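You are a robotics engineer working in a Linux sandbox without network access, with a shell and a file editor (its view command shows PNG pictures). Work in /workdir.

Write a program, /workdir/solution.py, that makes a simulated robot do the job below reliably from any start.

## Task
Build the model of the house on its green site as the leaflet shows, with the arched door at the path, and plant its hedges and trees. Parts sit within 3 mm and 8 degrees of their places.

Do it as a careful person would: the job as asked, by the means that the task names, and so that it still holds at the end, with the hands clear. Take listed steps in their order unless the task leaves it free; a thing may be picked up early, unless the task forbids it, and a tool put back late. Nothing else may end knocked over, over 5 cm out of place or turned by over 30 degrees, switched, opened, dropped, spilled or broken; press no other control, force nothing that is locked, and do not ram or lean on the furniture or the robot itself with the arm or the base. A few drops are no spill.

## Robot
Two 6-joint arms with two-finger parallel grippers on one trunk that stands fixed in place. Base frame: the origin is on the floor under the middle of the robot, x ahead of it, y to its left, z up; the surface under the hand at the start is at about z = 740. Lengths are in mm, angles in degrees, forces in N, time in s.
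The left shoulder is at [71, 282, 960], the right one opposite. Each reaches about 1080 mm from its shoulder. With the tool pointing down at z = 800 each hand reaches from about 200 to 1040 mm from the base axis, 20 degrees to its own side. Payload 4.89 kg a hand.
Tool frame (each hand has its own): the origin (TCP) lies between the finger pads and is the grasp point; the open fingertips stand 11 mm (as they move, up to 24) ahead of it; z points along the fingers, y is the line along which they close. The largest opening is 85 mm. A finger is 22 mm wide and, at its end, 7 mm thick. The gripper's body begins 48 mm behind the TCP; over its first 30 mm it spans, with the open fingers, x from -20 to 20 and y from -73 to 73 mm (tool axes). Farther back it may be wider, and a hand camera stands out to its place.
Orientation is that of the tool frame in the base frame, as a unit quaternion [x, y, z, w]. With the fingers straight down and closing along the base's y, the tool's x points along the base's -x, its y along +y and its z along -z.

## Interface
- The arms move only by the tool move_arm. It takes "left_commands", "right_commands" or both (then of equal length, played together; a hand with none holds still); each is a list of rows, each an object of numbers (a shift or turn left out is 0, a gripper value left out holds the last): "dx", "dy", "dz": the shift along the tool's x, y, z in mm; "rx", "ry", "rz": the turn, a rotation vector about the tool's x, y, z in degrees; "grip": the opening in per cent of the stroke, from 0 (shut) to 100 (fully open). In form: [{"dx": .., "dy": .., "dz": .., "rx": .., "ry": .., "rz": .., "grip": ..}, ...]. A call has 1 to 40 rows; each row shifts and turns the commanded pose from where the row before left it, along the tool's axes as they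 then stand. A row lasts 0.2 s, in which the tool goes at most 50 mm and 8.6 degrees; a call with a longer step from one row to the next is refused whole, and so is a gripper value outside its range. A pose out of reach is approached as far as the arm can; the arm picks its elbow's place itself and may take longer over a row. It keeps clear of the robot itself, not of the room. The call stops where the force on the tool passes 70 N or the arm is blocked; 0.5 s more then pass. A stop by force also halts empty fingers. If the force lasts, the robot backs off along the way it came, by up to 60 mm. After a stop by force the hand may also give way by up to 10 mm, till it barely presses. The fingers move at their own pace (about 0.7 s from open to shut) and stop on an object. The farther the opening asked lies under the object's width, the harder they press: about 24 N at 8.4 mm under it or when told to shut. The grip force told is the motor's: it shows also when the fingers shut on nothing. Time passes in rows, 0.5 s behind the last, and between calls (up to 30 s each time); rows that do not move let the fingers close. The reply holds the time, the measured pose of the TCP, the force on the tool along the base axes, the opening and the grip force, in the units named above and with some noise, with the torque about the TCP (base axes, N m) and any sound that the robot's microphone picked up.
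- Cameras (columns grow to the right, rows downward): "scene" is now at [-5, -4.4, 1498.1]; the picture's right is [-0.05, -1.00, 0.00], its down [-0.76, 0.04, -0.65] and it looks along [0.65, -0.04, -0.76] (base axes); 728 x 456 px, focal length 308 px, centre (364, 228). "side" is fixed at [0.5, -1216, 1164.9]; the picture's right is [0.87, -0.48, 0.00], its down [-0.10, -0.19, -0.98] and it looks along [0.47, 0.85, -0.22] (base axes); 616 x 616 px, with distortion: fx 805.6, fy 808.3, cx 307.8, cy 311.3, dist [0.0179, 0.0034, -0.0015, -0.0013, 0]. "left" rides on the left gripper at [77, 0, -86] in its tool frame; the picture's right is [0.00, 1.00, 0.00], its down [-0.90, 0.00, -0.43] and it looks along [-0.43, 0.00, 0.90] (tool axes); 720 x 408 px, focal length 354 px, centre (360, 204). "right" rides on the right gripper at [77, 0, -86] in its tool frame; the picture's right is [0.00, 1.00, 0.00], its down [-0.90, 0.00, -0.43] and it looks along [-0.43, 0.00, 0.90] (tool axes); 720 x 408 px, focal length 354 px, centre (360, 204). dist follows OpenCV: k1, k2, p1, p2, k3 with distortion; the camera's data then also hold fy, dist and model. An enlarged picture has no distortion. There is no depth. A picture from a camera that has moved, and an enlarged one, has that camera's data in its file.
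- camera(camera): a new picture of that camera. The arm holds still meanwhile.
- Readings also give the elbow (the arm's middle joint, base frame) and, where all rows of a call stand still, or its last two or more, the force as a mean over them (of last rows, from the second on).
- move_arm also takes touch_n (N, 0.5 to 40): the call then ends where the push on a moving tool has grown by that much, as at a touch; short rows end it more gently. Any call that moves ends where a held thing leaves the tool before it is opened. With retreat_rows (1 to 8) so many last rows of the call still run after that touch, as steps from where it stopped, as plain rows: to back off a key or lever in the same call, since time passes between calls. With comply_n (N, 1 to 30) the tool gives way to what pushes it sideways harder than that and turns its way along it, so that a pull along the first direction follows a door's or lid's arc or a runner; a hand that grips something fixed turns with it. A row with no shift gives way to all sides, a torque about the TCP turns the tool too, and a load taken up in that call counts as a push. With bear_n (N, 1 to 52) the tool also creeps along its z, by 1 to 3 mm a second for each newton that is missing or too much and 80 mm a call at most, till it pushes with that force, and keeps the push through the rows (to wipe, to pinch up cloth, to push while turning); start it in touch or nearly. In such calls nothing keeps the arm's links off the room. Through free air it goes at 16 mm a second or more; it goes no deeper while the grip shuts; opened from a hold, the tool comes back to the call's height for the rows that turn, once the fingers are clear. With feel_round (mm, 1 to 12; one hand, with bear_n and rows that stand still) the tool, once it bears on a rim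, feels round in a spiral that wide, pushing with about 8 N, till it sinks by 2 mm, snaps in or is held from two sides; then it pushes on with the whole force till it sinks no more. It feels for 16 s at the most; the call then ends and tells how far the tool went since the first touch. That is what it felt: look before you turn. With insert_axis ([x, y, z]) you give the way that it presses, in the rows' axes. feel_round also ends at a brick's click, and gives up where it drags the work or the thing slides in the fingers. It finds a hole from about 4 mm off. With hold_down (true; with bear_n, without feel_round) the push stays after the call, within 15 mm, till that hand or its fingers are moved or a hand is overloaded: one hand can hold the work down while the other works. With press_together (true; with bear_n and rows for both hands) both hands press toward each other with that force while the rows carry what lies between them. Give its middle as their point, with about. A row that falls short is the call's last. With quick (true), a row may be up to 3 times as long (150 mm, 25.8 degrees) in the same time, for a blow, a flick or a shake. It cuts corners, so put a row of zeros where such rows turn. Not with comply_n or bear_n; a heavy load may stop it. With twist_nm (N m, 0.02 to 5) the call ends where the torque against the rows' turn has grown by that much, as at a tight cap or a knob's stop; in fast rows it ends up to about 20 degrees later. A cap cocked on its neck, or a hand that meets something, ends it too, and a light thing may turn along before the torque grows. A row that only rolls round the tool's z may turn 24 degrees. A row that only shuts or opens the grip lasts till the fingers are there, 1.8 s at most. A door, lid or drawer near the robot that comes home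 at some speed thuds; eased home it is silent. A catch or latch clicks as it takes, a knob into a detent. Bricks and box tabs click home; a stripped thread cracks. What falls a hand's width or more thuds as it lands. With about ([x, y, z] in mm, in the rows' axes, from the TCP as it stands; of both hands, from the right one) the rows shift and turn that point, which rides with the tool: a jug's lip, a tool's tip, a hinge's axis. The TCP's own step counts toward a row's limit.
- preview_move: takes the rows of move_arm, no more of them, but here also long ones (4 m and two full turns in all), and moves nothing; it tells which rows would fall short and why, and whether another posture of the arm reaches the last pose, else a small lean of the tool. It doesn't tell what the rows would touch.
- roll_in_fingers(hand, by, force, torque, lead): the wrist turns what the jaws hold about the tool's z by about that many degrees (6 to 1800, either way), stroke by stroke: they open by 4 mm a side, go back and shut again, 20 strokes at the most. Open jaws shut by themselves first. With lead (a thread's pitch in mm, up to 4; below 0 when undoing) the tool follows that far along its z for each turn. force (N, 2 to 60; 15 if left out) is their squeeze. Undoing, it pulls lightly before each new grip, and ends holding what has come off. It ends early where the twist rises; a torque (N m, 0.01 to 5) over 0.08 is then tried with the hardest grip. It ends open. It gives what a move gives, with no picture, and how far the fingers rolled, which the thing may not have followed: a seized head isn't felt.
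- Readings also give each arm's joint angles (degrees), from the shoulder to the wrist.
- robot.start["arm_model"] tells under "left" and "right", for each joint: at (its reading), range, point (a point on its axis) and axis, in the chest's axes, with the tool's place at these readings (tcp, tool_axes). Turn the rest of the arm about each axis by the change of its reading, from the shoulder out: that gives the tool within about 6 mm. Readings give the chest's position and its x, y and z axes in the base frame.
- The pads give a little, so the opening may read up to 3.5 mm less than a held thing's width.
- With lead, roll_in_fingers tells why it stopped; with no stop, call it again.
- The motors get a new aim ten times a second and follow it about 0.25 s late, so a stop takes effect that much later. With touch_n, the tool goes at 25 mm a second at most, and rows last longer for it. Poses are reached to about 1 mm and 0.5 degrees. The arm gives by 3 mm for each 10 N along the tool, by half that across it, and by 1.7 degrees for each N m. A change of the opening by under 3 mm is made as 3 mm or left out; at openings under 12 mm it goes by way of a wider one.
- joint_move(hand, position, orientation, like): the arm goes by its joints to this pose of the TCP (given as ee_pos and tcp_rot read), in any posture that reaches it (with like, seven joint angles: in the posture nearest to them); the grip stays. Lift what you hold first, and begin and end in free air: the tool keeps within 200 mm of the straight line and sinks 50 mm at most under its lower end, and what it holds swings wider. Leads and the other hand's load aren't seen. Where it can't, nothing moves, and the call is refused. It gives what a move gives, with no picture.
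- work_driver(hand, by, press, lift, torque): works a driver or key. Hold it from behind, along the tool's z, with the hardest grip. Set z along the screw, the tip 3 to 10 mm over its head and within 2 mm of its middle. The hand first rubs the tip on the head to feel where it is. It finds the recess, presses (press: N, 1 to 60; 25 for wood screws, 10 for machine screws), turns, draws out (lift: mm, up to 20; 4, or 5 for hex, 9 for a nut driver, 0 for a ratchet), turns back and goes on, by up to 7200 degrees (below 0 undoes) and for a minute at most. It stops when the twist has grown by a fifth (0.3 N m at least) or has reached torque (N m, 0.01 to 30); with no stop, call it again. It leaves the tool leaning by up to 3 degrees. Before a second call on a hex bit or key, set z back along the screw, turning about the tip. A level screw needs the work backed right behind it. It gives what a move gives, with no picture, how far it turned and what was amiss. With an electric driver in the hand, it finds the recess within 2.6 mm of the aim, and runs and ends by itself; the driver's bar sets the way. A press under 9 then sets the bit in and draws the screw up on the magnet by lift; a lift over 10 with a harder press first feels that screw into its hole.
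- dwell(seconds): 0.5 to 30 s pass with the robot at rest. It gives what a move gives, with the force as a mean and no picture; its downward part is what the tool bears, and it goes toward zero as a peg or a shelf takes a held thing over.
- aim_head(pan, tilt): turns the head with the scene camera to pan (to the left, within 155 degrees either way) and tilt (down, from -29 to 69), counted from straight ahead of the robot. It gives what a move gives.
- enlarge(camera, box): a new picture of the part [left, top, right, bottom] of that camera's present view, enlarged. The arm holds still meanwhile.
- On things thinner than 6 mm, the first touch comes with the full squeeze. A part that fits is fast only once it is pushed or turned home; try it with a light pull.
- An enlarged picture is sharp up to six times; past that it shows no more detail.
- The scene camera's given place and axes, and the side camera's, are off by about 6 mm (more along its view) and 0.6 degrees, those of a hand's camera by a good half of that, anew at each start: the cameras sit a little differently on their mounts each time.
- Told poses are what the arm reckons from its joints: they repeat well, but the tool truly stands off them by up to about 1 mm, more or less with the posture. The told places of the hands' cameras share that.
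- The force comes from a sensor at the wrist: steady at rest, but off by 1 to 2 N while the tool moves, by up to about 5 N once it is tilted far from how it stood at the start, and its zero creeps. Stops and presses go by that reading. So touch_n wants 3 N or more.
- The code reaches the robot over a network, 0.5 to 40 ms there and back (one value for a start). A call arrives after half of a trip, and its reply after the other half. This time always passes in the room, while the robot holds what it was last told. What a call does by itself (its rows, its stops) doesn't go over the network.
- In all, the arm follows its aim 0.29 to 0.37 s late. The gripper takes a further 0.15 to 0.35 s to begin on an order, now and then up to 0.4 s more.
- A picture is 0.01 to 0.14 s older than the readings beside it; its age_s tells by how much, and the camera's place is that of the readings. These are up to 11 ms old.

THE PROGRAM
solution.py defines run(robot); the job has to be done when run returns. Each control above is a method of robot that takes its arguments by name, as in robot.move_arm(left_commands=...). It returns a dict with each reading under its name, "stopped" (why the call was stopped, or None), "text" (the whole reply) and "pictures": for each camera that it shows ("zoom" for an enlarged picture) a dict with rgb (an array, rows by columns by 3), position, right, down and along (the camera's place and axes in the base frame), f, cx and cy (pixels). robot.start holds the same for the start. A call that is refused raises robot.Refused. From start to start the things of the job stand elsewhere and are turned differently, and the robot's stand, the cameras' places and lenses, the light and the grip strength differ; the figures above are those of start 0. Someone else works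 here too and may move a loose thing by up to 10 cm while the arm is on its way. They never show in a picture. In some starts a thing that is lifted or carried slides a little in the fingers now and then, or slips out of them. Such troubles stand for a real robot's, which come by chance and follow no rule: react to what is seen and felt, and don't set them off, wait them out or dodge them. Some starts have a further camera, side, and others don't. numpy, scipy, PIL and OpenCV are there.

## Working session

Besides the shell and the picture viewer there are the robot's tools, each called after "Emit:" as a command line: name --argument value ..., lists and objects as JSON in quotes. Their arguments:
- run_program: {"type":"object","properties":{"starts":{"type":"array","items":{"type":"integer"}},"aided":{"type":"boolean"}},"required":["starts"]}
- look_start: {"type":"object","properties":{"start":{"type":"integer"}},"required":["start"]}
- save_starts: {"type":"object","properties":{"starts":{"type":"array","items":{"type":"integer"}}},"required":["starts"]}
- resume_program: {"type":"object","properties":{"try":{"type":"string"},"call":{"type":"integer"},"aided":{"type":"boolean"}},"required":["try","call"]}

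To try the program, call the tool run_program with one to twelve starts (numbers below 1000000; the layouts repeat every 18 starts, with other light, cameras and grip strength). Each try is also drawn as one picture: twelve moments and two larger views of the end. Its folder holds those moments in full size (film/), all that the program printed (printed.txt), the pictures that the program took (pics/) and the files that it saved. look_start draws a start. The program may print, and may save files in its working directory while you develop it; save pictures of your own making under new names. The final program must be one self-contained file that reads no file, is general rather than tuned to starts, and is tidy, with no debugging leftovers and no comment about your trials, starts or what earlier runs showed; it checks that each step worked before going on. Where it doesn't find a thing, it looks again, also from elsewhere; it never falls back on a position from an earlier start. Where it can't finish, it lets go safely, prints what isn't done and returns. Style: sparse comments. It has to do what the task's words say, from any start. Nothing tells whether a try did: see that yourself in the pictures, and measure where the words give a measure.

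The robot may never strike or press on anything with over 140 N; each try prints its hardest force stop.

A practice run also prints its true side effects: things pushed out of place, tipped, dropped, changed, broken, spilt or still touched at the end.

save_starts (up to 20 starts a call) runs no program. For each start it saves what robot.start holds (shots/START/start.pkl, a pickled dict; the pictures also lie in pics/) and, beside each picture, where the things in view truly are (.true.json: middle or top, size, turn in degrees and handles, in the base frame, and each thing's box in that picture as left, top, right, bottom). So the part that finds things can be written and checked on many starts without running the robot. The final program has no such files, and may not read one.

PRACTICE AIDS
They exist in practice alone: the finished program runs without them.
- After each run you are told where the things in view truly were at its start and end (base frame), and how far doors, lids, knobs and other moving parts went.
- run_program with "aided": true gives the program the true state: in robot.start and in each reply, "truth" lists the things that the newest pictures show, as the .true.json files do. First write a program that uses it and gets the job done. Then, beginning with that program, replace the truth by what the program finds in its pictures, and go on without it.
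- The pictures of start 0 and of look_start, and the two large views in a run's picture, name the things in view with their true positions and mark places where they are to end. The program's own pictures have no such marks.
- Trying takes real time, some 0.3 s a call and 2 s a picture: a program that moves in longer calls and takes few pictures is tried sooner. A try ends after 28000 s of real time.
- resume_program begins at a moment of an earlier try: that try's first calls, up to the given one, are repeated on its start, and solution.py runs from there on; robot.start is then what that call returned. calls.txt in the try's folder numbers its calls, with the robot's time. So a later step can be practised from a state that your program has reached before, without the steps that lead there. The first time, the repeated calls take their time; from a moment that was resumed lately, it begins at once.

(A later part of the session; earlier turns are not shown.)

```bash
cd /workdir && cat src/g_build.py
```

```text
# ---------------------------------------------------------------- building

LIFT = 35 * Z


def step_of(kind):
    return [step[0] for step in LEAFLET].index(kind)


def socket(number):
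    """The place of a step's part on its support."""
    kind, _, (x, y, z, yaw) = LEAFLET[number]
    return shift(x, y, z - kind.depth) @ turn(Z, yaw)


def proud(part, place):
    """By how much the highest corner of the part's foot stands over its place."""
    return apply(inv(place) @ part.T, part.shape.hull[part.shape.hull[:, 2] == 0])[:, 2].max()


class Builder(Bench):
    def __init__(self, robot):
        super().__init__(robot)
        self.placed = {}  # leaflet step: part
        self.tried = []  # the arms and holds that were used in vain on the present step
        self.pulls = []  # from where, and which way, hemmed-in parts were drawn

    def done(self, number):
        return self.placed.get(number) in self.parts

    def to_do(self):
        return [number for number in range(len(LEAFLET)) if not self.done(number)]

    def support(self, kind):
        return self.placed.get(kind and step_of(kind), self.site)

    def place(self, number, ideal=False):
        """Where the part of a step goes: on its support as that stands, or as that should stand."""
        under = LEAFLET[number][1]
        return (self.place(step_of(under), True) if under and ideal else self.support(under).T) @ socket(number)

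    def slots(self, kind):
        numbers = [n for n, step in enumerate(LEAFLET) if step[0] is kind]
        on_site = [self.place(n) for n in numbers if not LEAFLET[n][1] and all(self.done(m) for m in range(min(n, 14)))]
        return super().slots(kind) + on_site + [part.T @ socket(n) for n in numbers for part in self.parts if part.kind is LEAFLET[n][1]]

    def over(self, part):
        raised = shift(0, 0, 14) @ part.T
        return [other for other in self.parts if other is not part and clearance(part.shape, raised, [other], 0) < -1.5]

    def covered(self, part):
        built = self.placed.values()
        return part in built and any(other in built or other.kind in (CANOPY, ROOF) for other in self.over(part))

    def blind(self, arm, part, hold, width, T):
        """How many of the three cameras would not see the foot of the part, held with the tool at T."""
        body = Body(part.shape, T @ inv(hold))
        covers, foot = self.things(part) + [Body(gripper(width, 3.0), T)], apply(body.T, [Z * 8])
        eyes = [self.head.view.eye, apply(self.other(arm).home, CAMERA[:3, 3])]
        own = hidden(foot, apply(T, CAMERA[:3, 3]), covers + [body], 9)[0]
        return int(own) + sum(int(hidden(foot, eye, covers)[0]) for eye in eyes)

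    def source(self, part, T):
        def stale(arm, hold, width, T):
            return 2 * sum(arm is other and max(gap(hold, old)) < 20 for other, old in self.tried) ** 2
        return Spot(part.kind, T, self.things(part), (10, 16, 24), stale)

    def target(self, part, goal):
        def unseen(arm, hold, width, T):
            return 2 * max(0, self.blind(arm, part, hold, width, shift(0, 0, 35) @ T) - 1) ** 2
        return Spot(part.kind, goal, self.things(part), (8,), unseen)

    def pass_on(self, giver, hold, width, part, offers, spare=5.5):
        points = [self.at(x, y, z) for z in range(30, 230, 20) for x in (-120, -40, -180) for y in (230, -250, 0, 330, -350)]
        return relay(giver, hold, width, offers, part.kind, np.array(points), self.things(part), spare)

    def plan(self, part, goal):
        """How to take the part up: in a grip that suits the goal or else one from which the other hand can take it."""
        start, end = self.source(part, part.T), self.target(part, goal)
        if plan := direct_plan(self.arms, start, end):
            return plan
        offers = {arm: end.plans(self.other(arm), -X) for arm in self.arms}
        plans = [plan for arm in self.arms for plan in start.plans(arm, 3 * arm.aim[:3, 0])]
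        plans.sort(key=lambda plan: plan.cost + min([offer.cost for offer in offers[plan.arm]] + [100]))
        relayed = (plan for plan in plans if self.pass_on(plan.arm, plan.grip.T, plan.grip.width, part, offers[plan.arm]))
        return next(itertools.chain(relayed, plans), None)

    def touch_for(self, part, move):
        """An arm and its tool pose, with the shut fingers on top of the part, from which it can follow a move."""
        bodies, shut = self.things(part), gripper(0)
        arms, tops = sorted(self.arms, key=lambda arm: strain(arm, part.T)), []
        for offset in sorted(corners(range(-30, 31, 6), range(-30, 31, 6), (0,)), key=np.linalg.norm):
            points = part.middle + offset + np.arange(60, -20, -0.5)[:, None] * Z
            tops += list(points[hidden(points, points[0] + Z * 1e5, [part], 0)][:1])
        tops = [top for top in tops if part.kind.order or top[2] > np.max(tops, 0)[2] - 1]
        for lean, top, yaw in itertools.product((0, 15, -15, 30, -30, 45, -45), tops, range(0, 360, 30)):
            T = backed(shift(top) @ turn(Z, yaw) @ turn(Y, lean) @ DOWN, tip(0))
            poses = [shift(move * s + Z * z) @ T for s in (0, 0.33, 0.67, 1) for z in (0, 30)]
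            if all(clearance(shut, P, bodies, 2) >= 2 for P in poses):
                if arm := next((arm for arm in arms if all(arm.reaches(P, bodies) for P in poses[::7])), None):
                    return arm, T

    def way_out(self, part):
        """The best level move that takes a hemmed-in part to where it can be gripped."""
        bodies, raised, options = self.things(part), shift(0, 0, 3) @ part.T, []
        least = clearance(part.shape, raised, bodies, 1) - 0.6
        for yaw in range(0, 360, 30):
            way = apply(turn(Z, yaw), X)
            for far in range(6, 127, 6):
                if clearance(part.shape, shift(way * far) @ raised, bodies, 1) < least or not self.on_table(part.middle + way[None] * (far + 100)):
                    break
                if far in (18, 30, 48, 78, 126):
                    T = shift(way * far) @ part.T
                    costs = [plan.cost for arm in self.arms for plan in self.source(part, T).plans(arm, 0 * X, 1)]
                    options.append((min(costs + [120 - far / 2]) + far / 3 + 30 * topples(part.shape, T, bodies), way * far))
        return [move for _, move in sorted(options, key=lambda option: option[0])]

    def pull_free(self, part):
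        """Draws a part that cannot be gripped where it lies to a better place, under the shut fingertips."""
        def in_vain(move):
            return sum(np.linalg.norm(part.middle - start) < 12 and angle(move, way) < 20 for start, way in self.pulls)

        for move in sorted(self.way_out(part), key=in_vain)[:6]:
            if found := self.touch_for(part, move):
                arm, T = found
                self.pulls.append((part.middle, move))
                self.park(self.other(arm))
                arm.grip(0)
                self.travel(arm, shift(0, 0, 25) @ T)
                if arm.feel(shift(0, 0, -6) @ T, 4, 3):
                    end = shift(move) @ arm.aim
                    arm.send([arm.aim] * 3 + line(arm.aim, end, 3) + [end] * 2, bear_n=7, insert_axis=(-T[2, :3]).tolist())
                    arm.aim, part.T = arm.pose, shift(move) @ part.T
                arm.send(line(arm.aim, shift(0, 0, 30) @ arm.aim, 5))
                break
        self.lose(part)
        raise HemmedIn('there is no room to grip it')

    def approach(self, plan):
        arm, above = plan.arm, backed(plan.stance.T)
        wide = 85 if clearance(gripper(85), above, self.things(), 6) >= 6 else plan.stance.opening
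        if abs(arm.width - wide) > 3:
            arm.grip(wide)
        self.travel(arm, above)

    def grasp(self, plan, part):
        plan.arm.grip(plan.stance.opening)
        self.travel(plan.arm, backed(plan.stance.T))
        self.close_in(plan, part)

    def close_in(self, plan, part):
        """Goes straight to the grip and shuts the fingers; close to the ground, they feel for that first."""
        arm, (_, T, opening) = plan.arm, plan.stance
        ground = [self.site, self.tray, self.table]
        sink = next((d for d in np.arange(0, 3.6, 0.25) if clearance(gripper(opening), backed(T, -d), ground, 0.1) < 0.1), None)
        if sink is not None:
            touched = arm.feel(backed(T, -sink - 3), 5, 3)
            T, short = (backed(arm.pose, sink), (inv(T) @ arm.pose)[2, 3] < sink - 3.5) if touched else (T, False)
        else:
            touched = arm.feel(T, 6)
            T, short = (backed(arm.pose, 1), gap(arm.pose, T)[0] > 4) if touched else (T, False)
        if not short:
            arm.send(line(arm.aim, T, 4), 1)
            arm.grip(0)
        if short or not -5 < arm.width - plan.grip.width < 2.5:
            arm.grip(opening)
            arm.send(line(arm.aim, backed(plan.stance.T), 8), 1)
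            raise Trouble('the fingers met something' if short else 'the grip missed')
        arm.load, arm.hold, part.T = part, plan.grip.T, arm.pose @ inv(plan.grip.T)

    def stand_up(self, part):
        """Takes the upper edge of a leaning wall between the open fingers, pushes it upright and grips it; gives the arm."""
        if not part.kind.foot or abs(part.T[2, 2]) < 0.5:
            return None
        bodies, width = self.things(part), part.kind.foot[1]
        flip = part.kind.twins[0] if part.T[2, 2] < 0 else np.eye(4)
        aslant = part.T @ flip
        upright = placed(align(aslant[:3, 2], Z) @ aslant, aslant[:3, 3])
        arms, opening = sorted(self.arms, key=lambda arm: strain(arm, part.T)), width + 16
        for along, deep, arm, yaw in itertools.product((0, -0.3, 0.3, -0.6, 0.6), (9, 6, 4, 3), arms, (0, 180)):
            top = part.shape.bounds[1] * (along, 0, 1)
            hold = backed(shift(top - 16 * Z) @ turn(Z, yaw) @ DOWN, tip(width))
            T = upright @ hold
            start = backed(placed(T, apply(aslant, top) - deep * Z - aslant[:3, 2] * (5, 5, 0)), tip(opening))
            end = placed(T, np.r_[T[:2, 3], start[2, 3]])
            if clearance(gripper(opening), start, [part], 0.5) < 0.5:
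                continue
            if all(clearance(gripper(opening), P, bodies, 1) >= 1 and arm.reaches(P, bodies) for P in (start, *line(start, end, 10), T)):
                self.park(self.other(arm))
                arm.grip(opening)
                self.travel(arm, backed(start, 30))
                if arm.feel(start, 4, 3) or arm.feel(end, 10, 3):
                    raise Trouble('the fingers met something')
                self.close_in(Plan(0, arm, Grip(flip @ hold, width, 0, None), Stance(0, T, opening)), part)
                return arm

    def take(self, part, goal):
        """Grips the part, once a look from close by bears out where it lies; gives the arm."""
        arm = None
        for _ in range(6):
            if not (plan := self.plan(part, goal)):
                return self.stand_up(part) or self.pull_free(part)
            if plan.arm is arm and not moved and max(gap(arm.aim, backed(plan.stance.T))) < 20:
                self.tried.append((arm, plan.grip.T))
                self.grasp(plan, part)
                return arm
            arm, before = plan.arm, part.T
            self.park(self.other(arm))
            self.approach(plan)
            self.inspect(part, arm)
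            moved = max(part.kind.miss(before, part.T)) > 20
        raise Trouble('it does not keep still')

    def way_up(self, arm):
        """The lift of a fallen part that keeps it and the hand clear of what overhangs them."""
        moving, bodies = ((arm.load.shape, arm.load.T), (gripper(round(arm.width)), arm.aim)), self.things(arm.load)

        def clear(way):
            return min(clearance(shape, shift(way * s) @ T, bodies, 2) for shape, T in moving for s in (0.15, 0.3, 0.5, 0.75, 1))
        ways = [LIFT + apply(turn(Z, yaw), far * X) for far in (10, 20) for yaw in range(0, 360, 45)]
        return max([LIFT] + ways, key=lambda way: clear(way) - np.linalg.norm(way - LIFT) / 10)

    def pick(self, part, goal):
        arm = self.take(part, goal)
        slots = [slot for slot in self.slots(part.kind) if gap(part.T, slot)[0] < 5]
        for slot in slots:
            T = placed(part.kind.nearest(slot, part.T), np.r_[slot[:2, 3], part.T[2, 3]]) @ arm.hold
            if 5 < gap(T, arm.aim)[1] < 35 and clearance(gripper(round(arm.width)), T, self.things(part), 1) >= 1:
                arm.send(line(arm.aim, T, 2, 2), 1, touch_n=14)  # drawn out aslant, it would wedge in its socket
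        arm.send(line(arm.aim, shift(LIFT if slots or part.T[2, 2] > 0.98 else self.way_up(arm)) @ arm.aim, 5), 1)
        return arm

    def hand_over(self, giver, goal):
        """Lets the other hand take the part in a grip that suits the goal."""
        part, taker, width = giver.load, self.other(giver), round(giver.width)
        offers = self.target(part, goal).plans(taker, -X)
        for _ in range(3):
            plan = self.pass_on(giver, giver.hold, width, part, offers) or self.pass_on(giver, giver.hold, width, part, offers, 3.5)
            if not plan:
                raise Trouble('it sits badly in the fingers')
            shown = plan.stance.T @ inv(plan.grip.T)
            self.travel(giver, shown @ giver.hold)
            self.check_load(giver, self.site)
            if max(gap(part.T, shown)) < 5:
                break
        self.approach(plan._replace(stance=plan.stance._replace(T=part.T @ plan.grip.T)))
        self.check_load(giver, self.site)
        self.grasp(plan._replace(stance=plan.stance._replace(T=part.T @ plan.grip.T)), part)
        self.release(giver, min(85, width + 12))
        self.park(giver)
        return taker

    def put_down(self, arm):
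        """Lays the held part on a free spot, turned toward a way in which it rests as far as the hand allows, and lets go."""
        part, bodies, width, held = arm.load, self.things(arm.load), round(arm.width), placed(arm.load.T, (0, 0, 0))
        swings = [min((twist(align(apply(held @ S, rest), -Z)) for S in part.kind.alike), key=np.linalg.norm) for rest in part.kind.rests]
        choices = sorted(itertools.product((1, 0.8, 0.6, 0.4), swings), key=lambda pair: (1 - pair[0]) * np.linalg.norm(pair[1]))
        turns = [untwist(share * swing) @ held for share, swing in choices]
        turns = [R for R in turns if tilt(R @ arm.hold) < 52][:3] + [held]
        points = [self.at(x, y, BOARD) for x in range(-190, 60, 30) for y in range(-360, 420, 30)]
        for R, point in itertools.product(turns, sorted(points, key=lambda p: np.linalg.norm(p - part.middle))):
            hull = apply(R, part.shape.hull)
            T = placed(R, point - np.r_[hull[:, :2].mean(0), hull[:, 2].min() - 2])
            if clearance(part.shape, T, [body for body in bodies if body is not self.tray], 12) >= 12 and clearance(part.shape, T, bodies, 1) >= 1:
                if room(T @ arm.hold, width, min(85, width + 16), bodies) > 1 and arm.reaches(backed(T @ arm.hold), bodies):
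                    self.travel(arm, shift(0, 0, 30) @ T @ arm.hold)
                    break
        arm.feel(shift(0, 0, self.at(0, 0, TABLE)[2] - arm.aim[2, 3]) @ arm.aim, 4, 3)
        self.release(arm, min(85, width + 16))
        self.lose(part)

    def headroom(self, part, goal, support):
        """How high over its place the part is clear of everything."""
        bodies = [body for body in self.things(part) if body is not support]
        tight = [z for z in range(120) if clearance(part.shape, shift(0, 0, z) @ goal, bodies, 2.5) < 2.5]
        return max(tight + [part.kind.depth])

    def ease_in(self, arm, goal, headroom):
        """Sets a square foot in corner first, so that the rim of its socket lines it up."""
        kind, bodies = arm.load.kind, self.things(arm.load)
        length, width = kind.foot
        between_walls = headroom > 30
        pitch = 2 if between_walls else np.degrees(np.arcsin(8 / length))
        roll = np.degrees(np.arctan(1.3 / width))
        if between_walls:
            stages = [(-4, -0.3, -2.2, pitch, roll), (1.6, -0.3, -2.2, pitch, roll), (2.2, -0.3, 1.3, pitch, roll),
                      (3.5, 0, 0.9, pitch, 0), (5.5, 0, 0.25, 0, 0)]
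        else:
            stages = [(-4, -3, -2.2, pitch, roll), (1.6, -3, -2.2, pitch, roll), (2.2, -3, 1.3, pitch, roll),
                      (4.8, -3, 0.9, pitch, 0), (4.8, 1.3, 0.25, pitch, 0), (5.5, 0.9, 0.25, 0, 0)]

        def merit(choice):
            poses = [goal @ corner_first(kind, *choice, *stage) for stage in stages]
            hand = min(clearance(gripper(round(arm.width) + 2), T @ arm.hold, bodies, 4) for T in poses[1:5])
            outward = (apply(goal, Y * choice[1]) - goal[:3, 3]) @ unit(goal[:3, 3] - self.site.T[:3, 3])
            return 10 * all(arm.reaches(T @ arm.hold) for T in poses) + hand + outward + choice[0] * arm.hold[0, 3] / 50
        end, side = max(itertools.product((-1, 1), repeat=2), key=merit)
        poses = [corner_first(kind, end, side, *stage) for stage in stages]
        if between_walls:
            top = headroom - 2 - kind.depth
            entry = [(-5, -2.5, 4), (3, -2.5, 4), (3, 1.5, 4), (9, 1.3, 0), (16, 0, 0)]
            poses[:0] = [shift(0, 0, top) @ corner_first(kind, end, side, deep, along, 0, lean, 0) for deep, along, lean in entry]
        for pose in poses:
            T = goal @ pose @ arm.hold
            if not arm.send(line(arm.aim, T, 4, 1.5) + [T], touch_n=14):
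                return False
        return True

    def drop_in(self, arm, goal):
        """Lowers a chamfered foot into its hole, trying round about where it stands on the rim."""
        depth = arm.load.kind.depth
        ring = [r * np.array([np.cos(t), np.sin(t), 0]) for r, n in ((0, 1), (1.7, 4)) for t in np.arange(n) * 2 * np.pi / n]
        for offset in ring:
            T = shift(offset) @ goal @ arm.hold
            over = shift(0, 0, depth + 3) @ T
            if offset.any():
                arm.send(line(arm.aim, shift(0, 0, 4) @ arm.aim, 4))
            if arm.send(line(arm.aim, over, 5, 2) + [over] * 2, touch_n=10):
                arm.feel(shift(0, 0, 1) @ T, 7, 2)
            if arm.pose[2, 3] - T[2, 3] < depth - 3:
                return True
        return False

    def hover(self, arm, place, support):
        """Holds the part, freshly measured, over its place; gives the arm that has it by then, and its stance there."""
        part, facing_way, shown = arm.load, -X, False
        for _ in range(8):
            stance = self.target(part, place()).stance(arm, arm.hold, round(arm.width), 45, facing_way)
            if not stance:
                arm, facing_way, shown = self.hand_over(arm, place()), -X, False
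                continue
            over = shift(0, 0, self.headroom(part, place(), support) + LEEWAY) @ stance.T
            if not shown and not part.kind.order:
                raised = (shift(0, 0, z) @ over for z in range(0, 130, 25))
                T = min(raised, key=lambda T: max(1, self.blind(arm, part, arm.hold, round(arm.width), T)) + 3 * (not arm.reaches(T)))
            else:
                T = over
            self.travel(arm, T)
            before, facing_way, shown = part.T, 10 * arm.aim[:3, 0], True
            self.check_load(arm, support)
            if max(gap(T, over)) < 1 and max(part.kind.miss(part.T, before)) < 5:
                return arm, stance
        raise Trouble('it does not keep still in the fingers')

    def deliver(self, arm, place, support, ideal):
        """Sets the held part in at a place and lets go once it is seen to be home."""
        part, kind = arm.load, arm.load.kind
        for _ in range(4):
            arm, stance = self.hover(arm, place, support)
            headroom = self.headroom(part, place(), support)
            goal, final = (kind.nearest(T, part.T) for T in (place(), ideal))
            if self.ease_in(arm, goal, headroom) if kind.foot else self.drop_in(arm, goal):
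                arm.feel(shift(0, 0, -1.5) @ placed(final, np.r_[final[:2, 3], goal[2, 3]]) @ arm.hold, 8, 1.5)
                self.measure_load(arm, support, [goal], 0.8)
                if proud(part, place()) < 2.2:
                    arm.send([shift(0, 0, 1.5) @ arm.aim], 1)  # takes the push off, lest the opening fingers drag the part
                    self.release(arm, stance.opening)
                    return arm
            arm.send(line(arm.aim, shift(0, 0, headroom + LEEWAY) @ arm.aim, 5))
        raise Trouble('it does not go in')

    def release(self, arm, opening):
        arm.grip(opening)
        arm.load = None
        arm.send(line(arm.aim, backed(arm.aim), 8), 1)

    def askew(self, number, views):
        """By how many degrees a wall leans in its groove."""
        part = self.placed[number]
        place = part.kind.nearest(self.place(number), part.T)
        poses = [place @ turn(X, lean) for lean in (0, -6, 6)]
        self.measure(part, poses, place, (1, 0.5, 0.5, 4, 1, 1), self.support(LEAFLET[number][1]), views)
        return abs(angle(part.T[:3, 1], Z) - 90)

    def straighten(self, number):
        part = self.placed[number]
        plan = direct_plan(self.arms, self.source(part, part.T), self.target(part, self.place(number)))
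        if not plan:
            raise Trouble('a leaning wall is out of reach')
        self.approach(plan)
        self.grasp(plan, part)
        upright = part.kind.nearest(self.place(number), part.T) @ plan.arm.hold
        plan.arm.send(line(plan.arm.aim, upright, 2, 1.5), 2, touch_n=14)
        self.release(plan.arm, plan.grip.width + 8)

    def true_up(self, number, cover):
        """Stands up the walls under a floor or roof that were pushed aslant as their neighbours went in."""
        walls = [n for n, step in enumerate(LEAFLET[:number]) if step[0].foot and step[1] is LEAFLET[number][1]]
        for tolerance in (3.5, 3.5, 4.5, 5.5):
            for arm in self.arms:
                self.park(arm)
            views = self.views_of(self.place(number)[:3, 3] - 25 * Z, 320)
            lean, worst = max((self.askew(n, views), n) for n in walls)
            if lean < tolerance:
                return
            if self.covered(self.placed[worst]):
                self.put_down(self.pick(cover, self.place(number)))
                break
            self.straighten(worst)
        raise Trouble('a wall under it leans')

    def loose_parts(self, kind):
        return [part for part in self.parts if part.kind is kind and part not in self.placed.values()]

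    def find(self, kind):
        """Makes sure that a loose part of the kind is known, looking ever more widely."""
        if not self.loose_parts(kind):
            self.survey(True)
        for x, y in itertools.product((-150, 60), (0, 240, -240, 480, -480)):
            if not self.loose_parts(kind):
                self.hunt(kind, self.at(x, y, 0))
        if not self.loose_parts(kind):
            raise Unseen('it is not to be seen')

    def seated(self, number, part, arm=None, within=2.5):
        """Measures a part that stands about at its place; tells whether it sits right."""
        kind, under, _ = LEAFLET[number]
        views, poses = self.views_of(part.middle, 300, arm), [kind.nearest(self.place(number), part.T), part.T]
        if self.measure(part, poses, part.T, (1.5, 1.5, 1, 2, 2, 2), self.support(under), views).edges < SURE - 0.05:
            self.lose(part)
            raise Trouble('it is not seen at its place')
        far, turned = kind.miss(part.T, self.place(number, True))
        return far < within and turned < 6 and proud(part, self.place(number)) < 3.5

    def confirm(self, kind, within):
        """Checks that the floor or the roof has not been shifted since it was set."""
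        if not self.seated(step_of(kind), self.support(kind), within=within):
            del self.placed[step_of(kind)]
            raise Trouble(f'the {kind.name} has been shifted')

    def clear_off(self, part):
        """Lays aside what stands on a floor or roof that has to be set again."""
        for other in sorted(self.over(part), key=lambda other: -other.middle[2]):
            if any(step[:2] == (other.kind, part.kind) for step in LEAFLET):
                self.put_down(self.pick(other, other.T))
                self.follow_up()

    def carry_out(self, number):
        kind, under, _ = LEAFLET[number]
        support, ideal = self.support(under), self.place(number, True)
        self.find(kind)
        if under and self.tried:
            self.confirm(under, 3.2)
        part = min(self.loose_parts(kind), key=lambda part: np.linalg.norm(part.middle - ideal[:3, 3]))
        if max(kind.miss(part.T, ideal)) > 8 or not self.seated(number, part):
            if kind in (CANOPY, ROOF):
                self.clear_off(part)
                self.true_up(number, part)
            arm = self.deliver(self.pick(part, ideal), lambda: self.place(number), support, ideal)
            if not self.seated(number, part, arm):
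                raise Trouble('it does not sit right')
        part.T = kind.nearest(part.T, ideal)
        self.placed[number], self.tried = part, []

    def free(self, arm):
        """Lays down what the hand holds and lifts it clear."""
        if arm.load:
            self.put_down(arm)
        if gap(arm.aim, arm.home)[0] > 5 and arm.aim[2, 3] < self.at(0, 0, 160)[2]:
            arm.feel(shift(0, 0, 50) @ arm.aim, 20, 5)

    def recover(self):
        """Frees the hands and finds out where things are now."""
        for arm in self.arms:
            self.free(arm)
        self.follow_up()
        self.survey(False)
        self.follow_up()

    def follow_up(self):
        """Looks for each lost part near where it was last known to be."""
        while self.lost:
            part = self.lost.pop()
            if self.missing(part.kind):
                self.hunt(part.kind, part.middle)
            if self.missing(part.kind):
                self.mistakes.append(part)

    def assemble(self):
        tries, upset = Counter(), False
        while True:
            number = min(self.to_do(), default=None)
            try:
                if number is not None and not upset:
                    self.carry_out(number)
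                    continue
                self.recover()
                upset = False
                if not self.to_do():
                    return self.confirm(ROOF, 2.5)  # it rides on both storeys, so any push on them shows
            except Trouble as trouble:
                print('last look:' if number is None else LEAFLET[number][0].name + ':', trouble)
                if isinstance(trouble, Dropped):
                    self.lose(trouble.part)
                tries[number], upset = tries[number] + trouble.weight, True
                if tries[number] > 8:
                    raise


def run(robot):
    builder = Builder(robot)
    try:
        builder.calibrate()
        builder.survey(True)
        builder.assemble()
    except (Trouble, robot.Refused) as trouble:
        print('Stopped:', trouble)
        for arm in builder.arms:
            with suppress(Trouble, robot.Refused):
                builder.free(arm)
                builder.park(arm)
    left = [LEAFLET[number][0].name for number in builder.to_do()]
    print('Not in place: ' + ', '.join(left) if left else 'The house is built and planted.')
```

```bash
cd /workdir && cat src/f_bench.py && cat dev.py && cat x_debug.py
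```

```text
# ---------------------------------------------------------------- the bench: what is where

TABLE_HEIGHT = 740
SURE = 0.7
LEEWAY = 25  # under a carried part, which may slide in the fingers


class Bench:
    """The robot's picture of the table, and its ways to bring that up to date."""

    def __init__(self, robot):
        self.robot = robot
        self.arms = [Arm(robot, 'left'), Arm(robot, 'right')]
        self.head = Eye(robot)
        self.eyes = {arm: Eye(robot, arm) for arm in self.arms}
        self.site = Part(SITE, np.eye(4))
        self.tray = Body(tray_shape(), parent=self.site)
        self.table = Body(Shape().solid(corners((-450, 550), (-900, 900), (TABLE - 30, TABLE))), parent=self.site)
        self.easel = Part(EASEL, np.eye(4))
        self.parts, self.lost, self.mistakes = [], [], []

    def at(self, *point):
        return apply(self.site.T, point)

    def things(self, but=None):
        return [body for body in (self.site, self.tray, self.table, self.easel, *self.parts) if body is not but]

    def covers(self):
        return [body for arm in self.arms for body in arm.bodies(3.0)]

    def other(self, arm):
        return self.arms[arm is self.arms[0]]

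    def travel(self, arm, goal):
        """Takes the hand and its load to a pose, no higher than it must to pass over everything."""
        shapes = [(gripper(round(arm.width)), np.eye(4))]
        if arm.load:
            shapes += [(arm.load.shape, inv(arm.hold))]
        bodies, start = self.things(arm.load) + self.other(arm).bodies()[-2:], arm.aim
        need = min(LEEWAY if arm.load else 16, 3 + gap(start, goal)[0] / 3 + gap(start, goal)[1])

        def least(poses, limit):
            return min(clearance(shape, T @ offset, bodies, limit) for T in poses for shape, offset in shapes)

        def legs(route):
            """The poses of each leg of a route from the start, if the arm can follow it."""
            out, joints = [], arm.joints
            with suppress(Trouble):
                for A, B in zip([start] + route, route):
                    poses, joints = arm.way(A, joints, B, 20)
                    out.append([A] + poses)
                return out

        def climbs(T, top, ways):
            """Ways up from T, first straight and then aside, that bring the hand no closer to things than need be."""
            rise = max(0, top - T[2, 3])
            for straight, aside in ways:
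                low, high = shift(0, 0, min(rise, straight)) @ T, shift(aside + rise * Z) @ T
                stages = (T, low, least([T], 5) - 1), (low, high, least([low], need + 1) - 1)
                if all(least(line(A, B, 15), limit) >= limit for A, B, limit in stages) and legs([high]):
                    yield [low, high]

        upward = [(330, 0 * X)]
        aslant = [(straight, apply(turn(Z, yaw), 110 * X)) for straight in (60, 0) for yaw in range(0, 360, 45)]
        for ways, top in itertools.product((upward, upward + aslant), min(start[2, 3], goal[2, 3]) + np.arange(0, 330, 15)):
            ups, downs = ([way for way in climbs(T, top, ways) if least(way[1:], need) >= need] for T in (start, goal))
            for up, down in itertools.product(ups[:5], downs[:5]):
                route = up + down[::-1] + [goal]
                if (poses := legs(route)) and least(poses[2], need) >= need:
                    return arm.go(*route, step=35 if arm.load else 45)
        raise Trouble('there is no free way')

    def park(self, arm):
        """Takes a hand to the side, from where its camera watches the site."""
        if gap(arm.aim, arm.home)[0] > 5:
            self.travel(arm, arm.home)
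        if arm.width < 80 and not arm.load:
            arm.grip(85)

    def register(self, views):
        """Lines the pictures up with the site."""
        for view, (scale, reaches) in itertools.product(views, ((1.0, (4, 2.5)), (2.6, (2.5,)))):
            small = view.near(view.ground(view.size / 2, self.at(0, 0, 0)[2]), scale)
            fit([(small, self.site), (small, self.tray)], {view.slack: view.play}, self.things(), reaches)
        return views

    def views_of(self, point, width, arm=None, own=True):
        """Close pictures of a point from the head, from the parked hand and from the working hand."""
        covers, views = self.covers(), []
        for eye in [self.head] + [self.eyes[a] for a in self.arms if a is not arm]:
            if eye.view.inside(eye.view.project(point), 10):
                views.append(eye.closeup(point, width, covers))
        if arm and own:
            views.append(self.eyes[arm].whole(covers))
        return self.register(views)

    def find_site(self):
        """Narrows the head's view down to the site, and gives the last close picture."""
        pan, tilt_down = self.robot.start['head pan, tilt']
        floor, deviations = TABLE_HEIGHT + BOARD - TABLE, (20, 20, 3, 0.5, 0.5, 5)

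        def likely(view):
            poses = search(view, SITE, [-Z], floor, (), lambda points: np.hypot(*points.T[:2]) < 1200, 6)
            return [site for _, site in settled(SITE, poses, [view], (), deviations)[:2]]

        for aside in (0, 25, -25):
            if aside:
                self.robot.aim_head(pan=pan + aside, tilt=tilt_down)
            whole = self.head.whole(self.covers())
            for hint in [site.middle for site in likely(whole)] + [whole.ground(whole.size / 2, floor)]:
                for site in likely(self.head.closeup(hint, 900, whole.covers)):
                    near = self.head.closeup(site.middle, 560, whole.covers)
                    match, site = settled(SITE, [site.T, site.T @ SITE.twins[0]], [near], (), deviations)[0]
                    if match.quality > SURE:
                        self.site.T = placed(turn(Z, heading(site.T[:3, 0])), site.T[:3, 3])
                        return near
        raise Trouble('the site is not to be seen')

    def find_easel(self):
        view = self.head.closeup(self.at(170, 0, 80), 900, self.covers())
        poses = search(view, EASEL, [-Z], self.at(0, 0, TABLE)[2], (), lambda p: apply(inv(self.site.T), p)[:, 0] > 90, 5)
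        guess = self.site.T @ shift(100, 0, TABLE)
        poses += [slide(view, Body(EASEL.shape, guess @ turn(Z, a)), 120) for a in range(-15, 16, 5)]
        match, easel = settled(EASEL, poses, [view], [self.site], (30, 30, 1, 0.5, 0.5, 8))[0]
        self.easel.T = easel.T if match.edges > 0.6 else guess

    def sight(self, view):
        """Moves a picture's camera freely till the site fits; tells what share of its edges do."""
        told, tried = view.slack.anchor, []
        view.slack.T, view.slack.anchor = told, None
        for T in (told, self.site.T @ inv(slide(view, self.site, 35)) @ told):
            view.slack.T = T
            for scale, reaches in ((0.5, (6, 4, 2.5)), (2.6, (4, 2.5))):
                result = fit([(view.near(self.site.middle, scale), self.site)], {view.slack: (10, 10, 15, 2, 2, 2)}, (), reaches)
            tried.append((result.share(), view.slack.T))
        (share, view.slack.T), view.slack.anchor = max(tried, key=lambda pair: pair[0]), told
        return share

    def calibrate(self):
        """Finds the site, and how each camera truly sits, from views of the site from many sides."""
        for arm in self.arms:
            arm.go(shift(0, 0, max(0, arm.home[2, 3] - arm.aim[2, 3])) @ arm.aim, arm.home)
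        views = [self.find_site()]
        self.find_easel()
        for arm in self.arms:
            for yaw, pitch in ((-90, 32), (-20, 48), (-20, 12), (60, 25)):
                poses = (looking_at(self.site.middle, 310, (s * yaw - 50 + 50 * s) * arm.outward, pitch) for s in np.linspace(1, 0, 11))
                pose = next((T for T in poses if arm.reaches(T) and clearance(gripper(85), T, self.things(), 20) >= 20), None)
                if pose is not None:
                    self.travel(arm, pose)
                    views.append(self.eyes[arm].whole(self.covers()))
            arm.home = looking_at(self.at(-20, 0, 40), 620, -72 * arm.outward, 58)
            self.park(arm)
            self.other(arm).beside = [Body(gripper(85), arm.home)]
        for _ in range(2):
            shares = [self.sight(view) for view in views]
            good = [view for view, share in zip(views, shares) if share > 0.85 * max(shares)]
            free = {self.site: (20, 20, 20, 0.02, 0.02, 3), **{view.slack: view.play / 2 for view in good}}
            free.update({view.mount: (4, 4, 6, 0.5, 0.5, 0.5) for view in good})
            fit([(view, self.site) for view in good], free, (), (2.5, 2.5))
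        for eye in (self.head, *self.eyes.values()):
            tones = []
            for view in (view for view in good if view.mount is eye.mount):
                uv, paints = view.skin(self.site)
                tones.append(view.sample(view.tones, uv[paints == 'white']))
            if not tones:
                raise Trouble('a camera does not show the site')
            eye.mount.white = np.median(np.vstack(tones), 0)[:2]
        pairs = [(view, body) for view in self.overview() for body in (self.site, self.tray)]
        fit(pairs, {self.head.mount: (4, 4, 6, 0.5, 0.5, 0.5)}, self.things(), (5, 3, 2.5))
        for eye in self.eyes.values():
            view = eye.closeup(self.site.middle, 620, self.covers())
            self.sight(view)
            self.register([view])
            eye.parked = inv(view.slack.anchor) @ view.slack.T

    def overview(self):
        return [self.head.closeup(self.at(-115, y, 0), 620, self.covers()) for y in (290, 0, -310)]

    def slots(self, kind):
        """The poses of a kind in the stands and racks."""
        if kind.foot:
            spots = [(x, y, -19, a) for x, y, length in STANDS if length == kind.foot[0] for a in (-90, 90)[:3 - kind.order]]
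        else:
            spots = [(x, y, -18.2, 0) for x, y in (COLUMN_HOLES if kind is COLUMN else RACK_HOLES)] * (not kind.order)
        return [self.site.T @ shift(x, y, z) @ turn(Z, a) for x, y, z, a in spots]

    def doubt(self, part, others):
        """How unlikely a pose is because the part would stick in other things or float, or was seen there in error before."""
        kind = part.kind
        socketed = any(min(kind.miss(part.T, T)[0], gap(part.T, T)[0]) < 5 for T in self.slots(kind))
        parts = [body for body in others if body in self.parts and not (socketed and {kind, body.kind} & {CANOPY, ROOF})]
        free = 0 if socketed else clearance(part.shape, part.T, others, 25)
        known = sum(other.kind is kind and max(kind.miss(other.T, part.T)) < 15 for other in self.mistakes)
        stuck = min(0.3, sum(overlap(part, other) for other in parts))
        return stuck + 0.02 * max(0, -free - 2) + 0.015 * max(0, free - 4) + 0.1 * known

    def on_table(self, points):
        x, y, _ = apply(inv(self.site.T), points).T
        behind = apply(inv(self.easel.T), points)
        return (np.abs(x + 60) < 320) & (np.abs(y) < 640) & ((behind[:, 0] < 30) | (np.abs(behind[:, 1]) > 215))

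    def look_for(self, kind, views, searched, region, ways, bar):
        """Takes note of the missing parts of a kind that the pictures show well enough; ways lists sets of directions down."""
        others, floor, cells = self.things(), self.at(0, 0, BOARD)[2], 64 // len(searched)
        poses = [T for T in self.slots(kind) if region(T[None, :3, 3])]
        poses += [leaning(kind, T, views, others) for T in poses if kind.foot]
        for view, downs in itertools.product(searched, ways):
            if downs is kind.any_way:
                found = [lined_up(Body(kind.shape, T), view, views) for T in search(view, kind, downs, floor, others, region, 25, cells)]
                poses += [T for _, T in sorted(found, key=lambda pair: -pair[0])[:8]]
            else:
                poses += search(view, kind, downs, floor, others, region, 2 + cells // 3, cells)
        poses = [kind.nearest(part.T, np.eye(4)) for _, part in settled(kind, poses, views, others, doubt=self.doubt)]
        pairs = settled(kind, distinct(kind.shape, poses, 5, 8), views, others, doubt=self.doubt)
        pairs[:2] = [shaken(*pair, views, others, self.doubt) for pair in pairs[:2]]
        for match, part in sorted(pairs, key=lambda pair: -pair[0].evidence):
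            if self.missing(kind) and match.quality > bar - 0.1 and self.doubt(part, self.things()) < 0.2:
                match, part = best_twin(match, part, views, self.things(), self.doubt)
                if match.quality > bar and match.edges > SURE:
                    self.parts.append(part)

    def missing(self, kind):
        return sum(step[0] is kind for step in LEAFLET) - sum(part.kind is kind for part in self.parts)

    def covered(self, part):
        """Whether the part is built in, under others."""
        return False

    def fill_in(self, views):
        """Looks for all the missing parts: first in the stands and sockets, then anywhere on the table."""
        kinds = sorted(dict.fromkeys(step[0] for step in LEAFLET), key=lambda kind: -kind.shape.radius)
        slots = [Part(kind, T) for kind in kinds for T in self.slots(kind)]
        for x in sorted({round(part.T[0, 3]) for part in slots}):
            row = [pair for part in slots if round(part.T[0, 3]) == x and self.missing(part.kind)
                   for pair in settled(part.kind, [part.T], views, self.things(), (0.5, 0.5, 0.3, 1, 1, 0.3))]
            for match, part in sorted(row, key=lambda pair: -pair[0].quality):
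                if self.missing(part.kind) and match.quality - self.doubt(part, self.things()) > SURE + 0.06:
                    self.parts.append(part)
        for usual, kind in itertools.product((True, False), kinds):
            if self.missing(kind):
                self.look_for(kind, views, views, self.on_table, [kind.rests[:2] if usual else kind.rests], SURE + (0.12 if usual else 0.05))

    def survey(self, hands):
        """Looks over the table for the parts that are not known or no longer where they were."""
        for arm in self.arms:
            self.park(arm)
        views = self.overview()
        for arm in self.arms if hands else ():
            for x, y in ((-130, 40), (-90, 320)):
                self.travel(arm, looking_at(self.at(x, y * arm.outward, BOARD), 400, 0, 20))
                views.append(self.eyes[arm].whole(self.covers()))
            self.park(arm)
        self.register(views)
        known = list(self.parts)
        self.fill_in(views)
        for part in [part for part in known if not self.covered(part)]:
            match = settled(part.kind, [part.T], views, self.things(part), (1, 1, 1, 1, 1, 1))[0][0]
            if match.length > 60 and match.quality < SURE - 0.08:
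                self.lose(part)
        if any(part not in self.parts for part in known):
            self.fill_in(views)

    def lose(self, part):
        self.parts.remove(part)
        self.lost.append(part)

    def hunt(self, kind, point):
        """Looks from several sides for a part that may lie any way up near a point."""
< truncated lines 272-288 >
...lf.look_for(kind, views, views[:1] + views[-2:], nearby, [kind.rests, kind.any_way], SURE + 0.02)

    def inspect(self, part, arm):
        """Measures a loose part from close by, and follows it if it has been moved a little."""
        kind, others = part.kind, self.things(part)
        views = self.views_of(part.middle, 330, arm)
        poses = [part.T] + [slide(view, part, within, others) for view in (views[0], views[-1]) for within in (14, 110)]
        for by in (2, 1000):
            pairs = settled(kind, distinct(part.shape, poses, by, 5), views, others, (4, 4, 4, 5, 5, 5), self.doubt)
            poses = [fitted.T for _, fitted in pairs]
        fallen = kind in (LONG_SLATTED, SHORT_SLATTED) and pairs[0][1].T[2, 2] < 0.95
        match, best = pairs[0] if fallen else best_twin(*pairs[0], views, others, self.doubt)
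        if match.quality < SURE + (-0.04 if np.linalg.norm(best.middle - part.middle) < 5 else 0.06):
            self.lose(part)
            raise Trouble('it is not where it was')
        if fallen and upside_down(best, views + [self.eyes[arm].closeup(best.middle, 170, self.covers())], others):
            best.T = best.T @ kind.twins[0]
        part.T = kind.nearest(best.T, part.T)

    def measure(self, part, poses, frame, deviations, support, views):
        """Fits a part, and what it is to stand on, to close pictures; the first of the poses is the likeliest."""
        others, tried, rough, fine = self.things(part), [], (1.0, (3,)), (2.6, (4, 2.5))
        for T, stages in [(T, (rough, fine)) for T in poses] + [(T, (fine,)) for T in poses[:2]]:
            body = Body(part.shape, T)
            for scale, reaches in stages:
                fit([(view.near(body.middle, scale), body) for view in views], {body: stiff(body, frame, deviations)}, others, reaches)
            tried.append((hits(body, views, others) - 0.45, body.T))
        most = max(len(found) for found, _ in tried)
        _, T = max(tried, key=lambda pair: pair[0].sum() / most - min(0.03, apart(part.shape, pair[1], poses[0]) / 150))
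        part.T = part.kind.nearest(T, poses[0])
        free = {part: stiff(part, frame, deviations), **{view.slack: view.play for view in views}}
        if support is not self.site:
            free[support] = (1.5, 1.5, 0.7, 0.3, 0.3, 1)
        for reaches in ((4,), (2.5,)):
            pairs = [(view.near(part.middle, 2.6), body) for view in views for body in {part, self.site, support}]
            fit(pairs, free, self.things(), reaches)
        return Match(part, views, others)

    def measure_load(self, arm, support, hoped=(), bar=0.55):
        """Finds out how the part sits in the fingers; tells whether the pictures show that clearly enough."""
        part = arm.load
        part.T = arm.pose @ inv(arm.hold)
        views = self.views_of(apply(part.T, Z * 15), 300, arm)
        rolls, deviations = ((0,), (3, 0.8, 3, 0.5, 3, 0.5)) if part.kind.order else ((-4, 0, 4), (3, 0.8, 3, 3, 3, 3))
        moved = slipped(views, part, arm.pose, rolls, self.things(part))
        poses = [part.T, *hoped, *moved] + (trunk_ways(moved[0], views, self.things(part)) if part.kind is ROUND_TREE else [])
        clear = self.measure(part, poses, arm.pose, deviations, support, views).edges > bar
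        if clear:
            arm.hold = inv(part.T) @ arm.pose
        part.T = arm.pose @ inv(arm.hold)
        return clear

    def check_load(self, arm, support):
        if not self.measure_load(arm, support):
            raise Trouble('it cannot be made out in the hand')
import glob, json, pickle, time, sys
from lib import *
from tools import load
np.set_printoptions(suppress=True,precision=2,linewidth=200)
NAMES={'arched wall':ARCHED,'stone wall':STONE,'long slatted wall':LONG_SLATTED,'short white wall':SHORT_WHITE,'tall glazed wall':TALL_GLAZED,'short slatted wall':SHORT_SLATTED,'low glazed wall':LOW_GLAZED,'partition':PARTITION,'staircase':STAIRS,'porch column':COLUMN,'canopy floor':CANOPY,'flat roof':ROOF,'chimney':CHIMNEY,'hedge':HEDGE}
def folder(k): return sorted(glob.glob(f'runs/01[123]_start{k}'))[-1]+'/'
def truths(things):
    out=[]
    for t in things:
        if t['name'] not in NAMES: continue
        kind=NAMES[t['name']]; R=turn(Z,t['yaw']+(90 if kind in (STAIRS,CANOPY,ROOF) else 0))
        out.append((kind,placed(R,t['centre']-apply(R,kind.shape.middle)),t['tilt']))
    return out
def truth(k):
    out=truths(json.load(open(f'shots/{k}/pics/000_scene.true.json'))['things'])
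    return out, shift([T for kd,T,_ in out if kd is STONE][0][:3,3]-[20,242,-19])
def draw(view, bodies, others=(), gain=1.3, z=2):
    im = (255*(view.rgb[:,:,::-1]/255.)**(1/gain)).astype(np.uint8); im=cv2.resize(im,None,fx=z,fy=z,interpolation=cv2.INTER_CUBIC)
    for b in bodies:
        p,uv,n,_=view.outline(b,others,4)
        if not len(p): continue
        off,st=view.steps(uv,n,3)
        for q,o in zip(uv,np.abs(off).min(1)):
            cv2.circle(im,(int(q[0]*z*8-4),int(q[1]*z*8-4)),6*z,(255,255,0) if o<1.3 else (0,0,255),-1,cv2.LINE_AA,3)
    return im
def mosaic(ims,out,cols=2,w=720):
    ims=[cv2.resize(i,(w,int(w*0.6)),interpolation=cv2.INTER_AREA) for i in ims]
    while len(ims)%cols: ims.append(ims[0]*0)
    cv2.imwrite(out,np.vstack([np.hstack(ims[i:i+cols]) for i in range(0,len(ims),cols)]))
class Fake:
    def __init__(self,run,n):
        self.run,self.n,self.R=run,n,[]
        f=open(run+'/replies.pkl','rb')
        while True:
            try: self.R.append(pickle.load(f))
            except EOFError: break
        files=sorted((f for f in glob.glob(run+'/pics/*.png') if '/000_' not in f),key=lambda f:int(f.split('/')[-1].split('_')[0]))
        calls=[i for i,r in enumerate(self.R) if i and r['pictures']]
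        self.files=dict(zip(calls[::-1],files[::-1])); self.start=dict(self.R[0]); self.start['pictures']={k:dict(v,rgb=np.zeros((int(v['cy']*2),int(v['cx']*2),3),np.uint8)) for k,v in self.R[0]['pictures'].items()}
    def reply(self,n):
        r=dict(self.R[n]); r['pictures']={k:dict(v,rgb=cv2.imread(self.files[n])[:,:,::-1].copy()) for k,v in r['pictures'].items()}
        return r
    def __getattr__(self,name):
        def call(**k):
            self.n+=1; return self.reply(self.n)
        return call
def state(run,n):
    run=sorted(glob.glob(f'runs/{run}*'))[0]; return restore(glob.glob(f'{run}/o/{n}_*.pkl')[0],Fake(run,n))
class Skip(Fake):
    """moves are ignored; each picture is the next recorded one"""
    def bind(self,b):
        self.b=b; b.travel=lambda *a:None; b.park=lambda *a:None
        for a in b.arms: a.go=lambda *x,**k:None
        cov=b.covers
        def covers():
            n=min([i for i in self.files if i>self.n] or [self.n])
            while 'left_ee_pos' not in self.R[n]: n-=1
            for a in b.arms: a.read(self.R[n])
            return cov()
        b.covers=covers
        return b
    def __getattr__(self,name):
        def call(**k):
            self.n=min(i for i in self.files if i>self.n); return self.reply(self.n)
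        return call
def skip(run,n):
    run=sorted(glob.glob(f'runs/{run}*'))[0]; f=Skip(run,n); b=restore(glob.glob(f'{run}/o/{n}_*.pkl')[0],f)
    for k in ('lost','mistakes'): b.__dict__.setdefault(k,[])
    for e in (b.head,*b.eyes.values()): e.__dict__.setdefault('parked',None)
    return f.bind(b)
def hunt_views(run,n,kind,site_point):
    b=skip(run,n); got=[]
    b.look_for=lambda kind,views,searched,region,ways,bar: got.append((views,searched,region))
    b.hunt(kind,b.at(*site_point)); del b.look_for
    return (b,)+got[0]


os.makedirs('o', exist_ok=True)
LOG = open('log.txt', 'w')
def log(*a):
    print(f'[{Tap.n}]', *a, file=LOG, flush=True)
class Tap:
    n = 0
    truth = None
    def __init__(self, robot):
        self.robot, self.Refused = robot, robot.Refused
        self.start = robot.start
        self.out = open('replies.pkl', 'wb'); self.keep(robot.start)
    def keep(self, r):
        r = dict(r); r['pictures'] = {k: {a: b for a, b in v.items() if a != 'rgb'} for k, v in r.get('pictures', {}).items()}
        pickle.dump(r, self.out); self.out.flush()
    def __getattr__(self, name):
        def call(**k):
            r = getattr(self.robot, name)(**k); Tap.n += 1; self.keep(r)
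            if r.get('truth'): Tap.truth = r['truth']
            return r
        return call
def wrap(cls, name, after):
    f = getattr(cls, name)
    def g(self, *a, **k):
        t = time.process_time(); r = f(self, *a, **k); after(self, r, time.process_time() - t, *a, **k); return r
    setattr(cls, name, g)
def rel(T): return twist(inv(B.site.T) @ T)
NAMES = {'porch column': 'column', 'flat roof': 'roof'}
def true_miss(part):
    out = []
    for t in Tap.truth or []:
        if NAMES.get(t['name'], t['name']) == part.kind.name:
            out.append(np.r_[part.middle - t['centre'], t['tilt']])
    return min(out, key=lambda v: np.abs(v[:3]).sum()) if out else ''
def after_send(a, ok, t, poses, rest=0, **o):
    want = poses[-1] if poses else a.aim
    log('  send', a.side[0], len(poses), o.get('touch_n', ''), 'miss', a.pose[:3, 3] - want[:3, 3], twist(a.pose @ inv(want))[3:], 'F', a.force, 'T', np.round(np.array(a.reply[a.side + '_wrist_torque']) * 100).astype(int), 'w', a.width, '' if ok else 'STOP ' + str(a.reply['stopped']).split(':', 1)[-1][:60] + str(a.joints if not a.reply['stopped'] else ''))
wrap(Arm, 'send', after_send)
wrap(Arm, 'grip', lambda a, r, t, o: log('  grip', o, a.width, a.force, a.reply['stopped'] or ''))
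wrap(Bench, 'calibrate', lambda b, r, t: log('CAL', f'{t:.0f}s', twist(b.site.T).round(2).tolist(), 'easel', rel(b.easel.T), *[twist(e.mount.T) for e in (b.head, *b.eyes.values())]))
def after_survey(b, r, t, hands):
    log('SURVEY', f'{t:.0f}s', 'missing', [k.name for k in {s[0] for s in LEAFLET} if b.missing(k)])
    for p in b.parts if not b.placed else ():
        if p not in b.placed.values() and min([max(p.kind.miss(p.T, T)) for T in b.slots(p.kind)] + [9]) > 3: log('   ', p.kind.name, rel(shift(p.middle))[:3], 'tilt', round(angle(p.T[:3, 2], Z)), true_miss(p))
wrap(Bench, 'survey', after_survey)
wrap(Bench, 'inspect', lambda b, r, t, p, a: log(' inspect', f'{t:.0f}s', rel(p.T), true_miss(p)))
def show(p): return p and f'{p.arm.side} {p.cost:.1f} {apply(p.grip.T, Z * tip(p.grip.width))} w{p.grip.width} stance {p.stance.cost:.1f} t{tilt(p.stance.T):.0f} o{p.stance.opening}'
wrap(Builder, 'plan', lambda b, p, t, *a: log(' plan', f'{t:.0f}s', show(p)))
wrap(Builder, 'pass_on', lambda b, p, t, *a: p and log(' relay', f'{t:.0f}s', show(p), rel(p.stance.T)[:3]))
wrap(Builder, 'way_out', lambda b, r, t, p: log('WAY OUT', f'{t:.0f}s', *[m[:2] for m in r[:4]]))
wrap(Builder, 'way_up', lambda b, r, t, a: log('WAY UP', r))
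wrap(Builder, 'askew', lambda b, r, t, n, v: log(' askew', n, round(r, 1)))
wrap(Builder, 'straighten', lambda b, r, t, n: log('STRAIGHTEN', n))
wrap(Builder, 'stand_up', lambda b, r, t, p: log('STAND UP', bool(r), rel(p.T)))
wrap(Builder, 'put_down', lambda b, p, t, *a: log('PUT DOWN'))
def after_hunt(b, r, t, kind, point):
    log('HUNT', f'{t:.0f}s', kind.name, 'missing', b.missing(kind), *[(rel(shift(p.middle))[:3], round(angle(p.T[:3, 2], Z)), true_miss(p)) for p in b.parts[-1:] if p.kind is kind])
    cv2.imwrite(f'o/{Tap.n}.jpg', overlay(LAST[:1] + LAST[-2:], b.parts[-1], b.things()))
wrap(Bench, 'hunt', after_hunt)
wrap(Bench, 'measure', lambda b, m, t, p, poses, fr, dv, s, views: log(' measure', f'{m.edges:.2f}/{m.colours:.2f}', len(views), rel(p.T), rel(s.T) if s is not b.site else '', true_miss(p)))
_ss = slat_shift
def slat_shift(*a):
    r = _ss(*a); log(' slats', np.array(r).round(2).tolist()); return r
_vo = Bench.views_of
def vo(self, *a, **k):
    global LAST
    LAST = _vo(self, *a, **k); return LAST
Bench.views_of = vo
def drawn(name, part):
    f = getattr(Bench, name)
    def g(self, *a):
        if name != 'measure': snapshot(self, f'o/{Tap.n}_{name}.pkl')
        try: return f(self, *a)
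        finally:
            if part: cv2.imwrite(f'o/{Tap.n}.jpg', overlay(LAST, a[0], self.things(), [self.site]))
    setattr(Bench, name, g)
drawn('measure', 1); drawn('inspect', 1); drawn('measure_load', 0); drawn('survey', 0); drawn('hunt', 0)
_ml = Bench.measure_load
def ml(self, arm, *a):
    old = arm.hold; r = _ml(self, arm, *a); log(' in hand', twist(inv(arm.hold) @ old), '' if r else 'UNCLEAR'); return r
Bench.measure_load = ml
_co = Builder.carry_out
def co(self, number):
    log('STEP', number, LEAFLET[number][0].name); snapshot(self, f'o/{Tap.n}_step.pkl')
    try: _co(self, number)
    except Trouble as e:
        log('TROUBLE', e); raise
    if os.path.exists('/workdir/stop.txt') and number >= int(open('/workdir/stop.txt').read()): log('DONE', number); raise SystemError
    log('DONE', number, np.array(LEAFLET[number][0].miss(self.placed[number].T, self.place(number, True))))
Builder.carry_out = co
_init = Builder.__init__
def init(self, robot):
    global B
    B = self; _init(self, robot)
Builder.__init__ = init
import random
_go, DROPPED = Arm.go, set()
def go(self, *goals, step=45.0):
    key = len(B.placed)
    if self.load and key not in DROPPED and os.path.exists('/workdir/drop.txt'):
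        DROPPED.add(key)
        if random.random() < float(open('/workdir/drop.txt').read()):
            poses, joints, start = [], self.joints, self.aim
            for goal in goals:
                if max(gap(start, goal)) > 0.2:
                    more, joints = self.way(start, joints, goal, step); poses, start = poses + more + [goal] * 2, goal
            poses = poses[:39]; k = random.randrange(len(poses)); poses = poses[:k + 3]
            rows = [dict(zip(('dx', 'dy', 'dz', 'rx', 'ry', 'rz'), twist(inv(A) @ C).tolist())) for A, C in zip([self.aim] + poses, poses)]
            rows[k]['grip'] = min(100, (self.width + 10) / 0.85)
            self.read(self.robot.move_arm(**{self.side + '_commands': rows + [{}]})); self.aim = self.pose
            part, self.load = self.load, None; part.T = self.pose @ inv(self.hold)
            log('TEST DROP', part.kind.name, k, rel(part.T)[:3]); raise Dropped(part)
    return _go(self, *goals, step=step)
Arm.go = go
_run = run
def run(robot):
    t = time.time()
    if os.path.exists('/workdir/drop.txt'): globals()['print'] = (lambda p: lambda *a, **k: p(*a, **k) if k or not str(a[0]).endswith('fingers') else None)(print)
    try:
        if os.path.exists('/workdir/resume.txt'):
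            global B
            name = min(open('/workdir/resume.txt').read().split('\n')[:-1], key=lambda l: abs(float(l.split()[1]) - robot.start['clock'])).split()[0]; Tap.n = int(name.split('/')[-1].split('_')[0])
            B = restore(name, Tap(robot)); B.assemble()
        else: _run(Tap(robot))
    except Exception:
        log(traceback.format_exc()); print(traceback.format_exc()[-600:])
    print(f'{time.time() - t:.0f}s real, cpu {time.process_time():.0f}, {Tap.n} calls, placed', len(B.placed))
```

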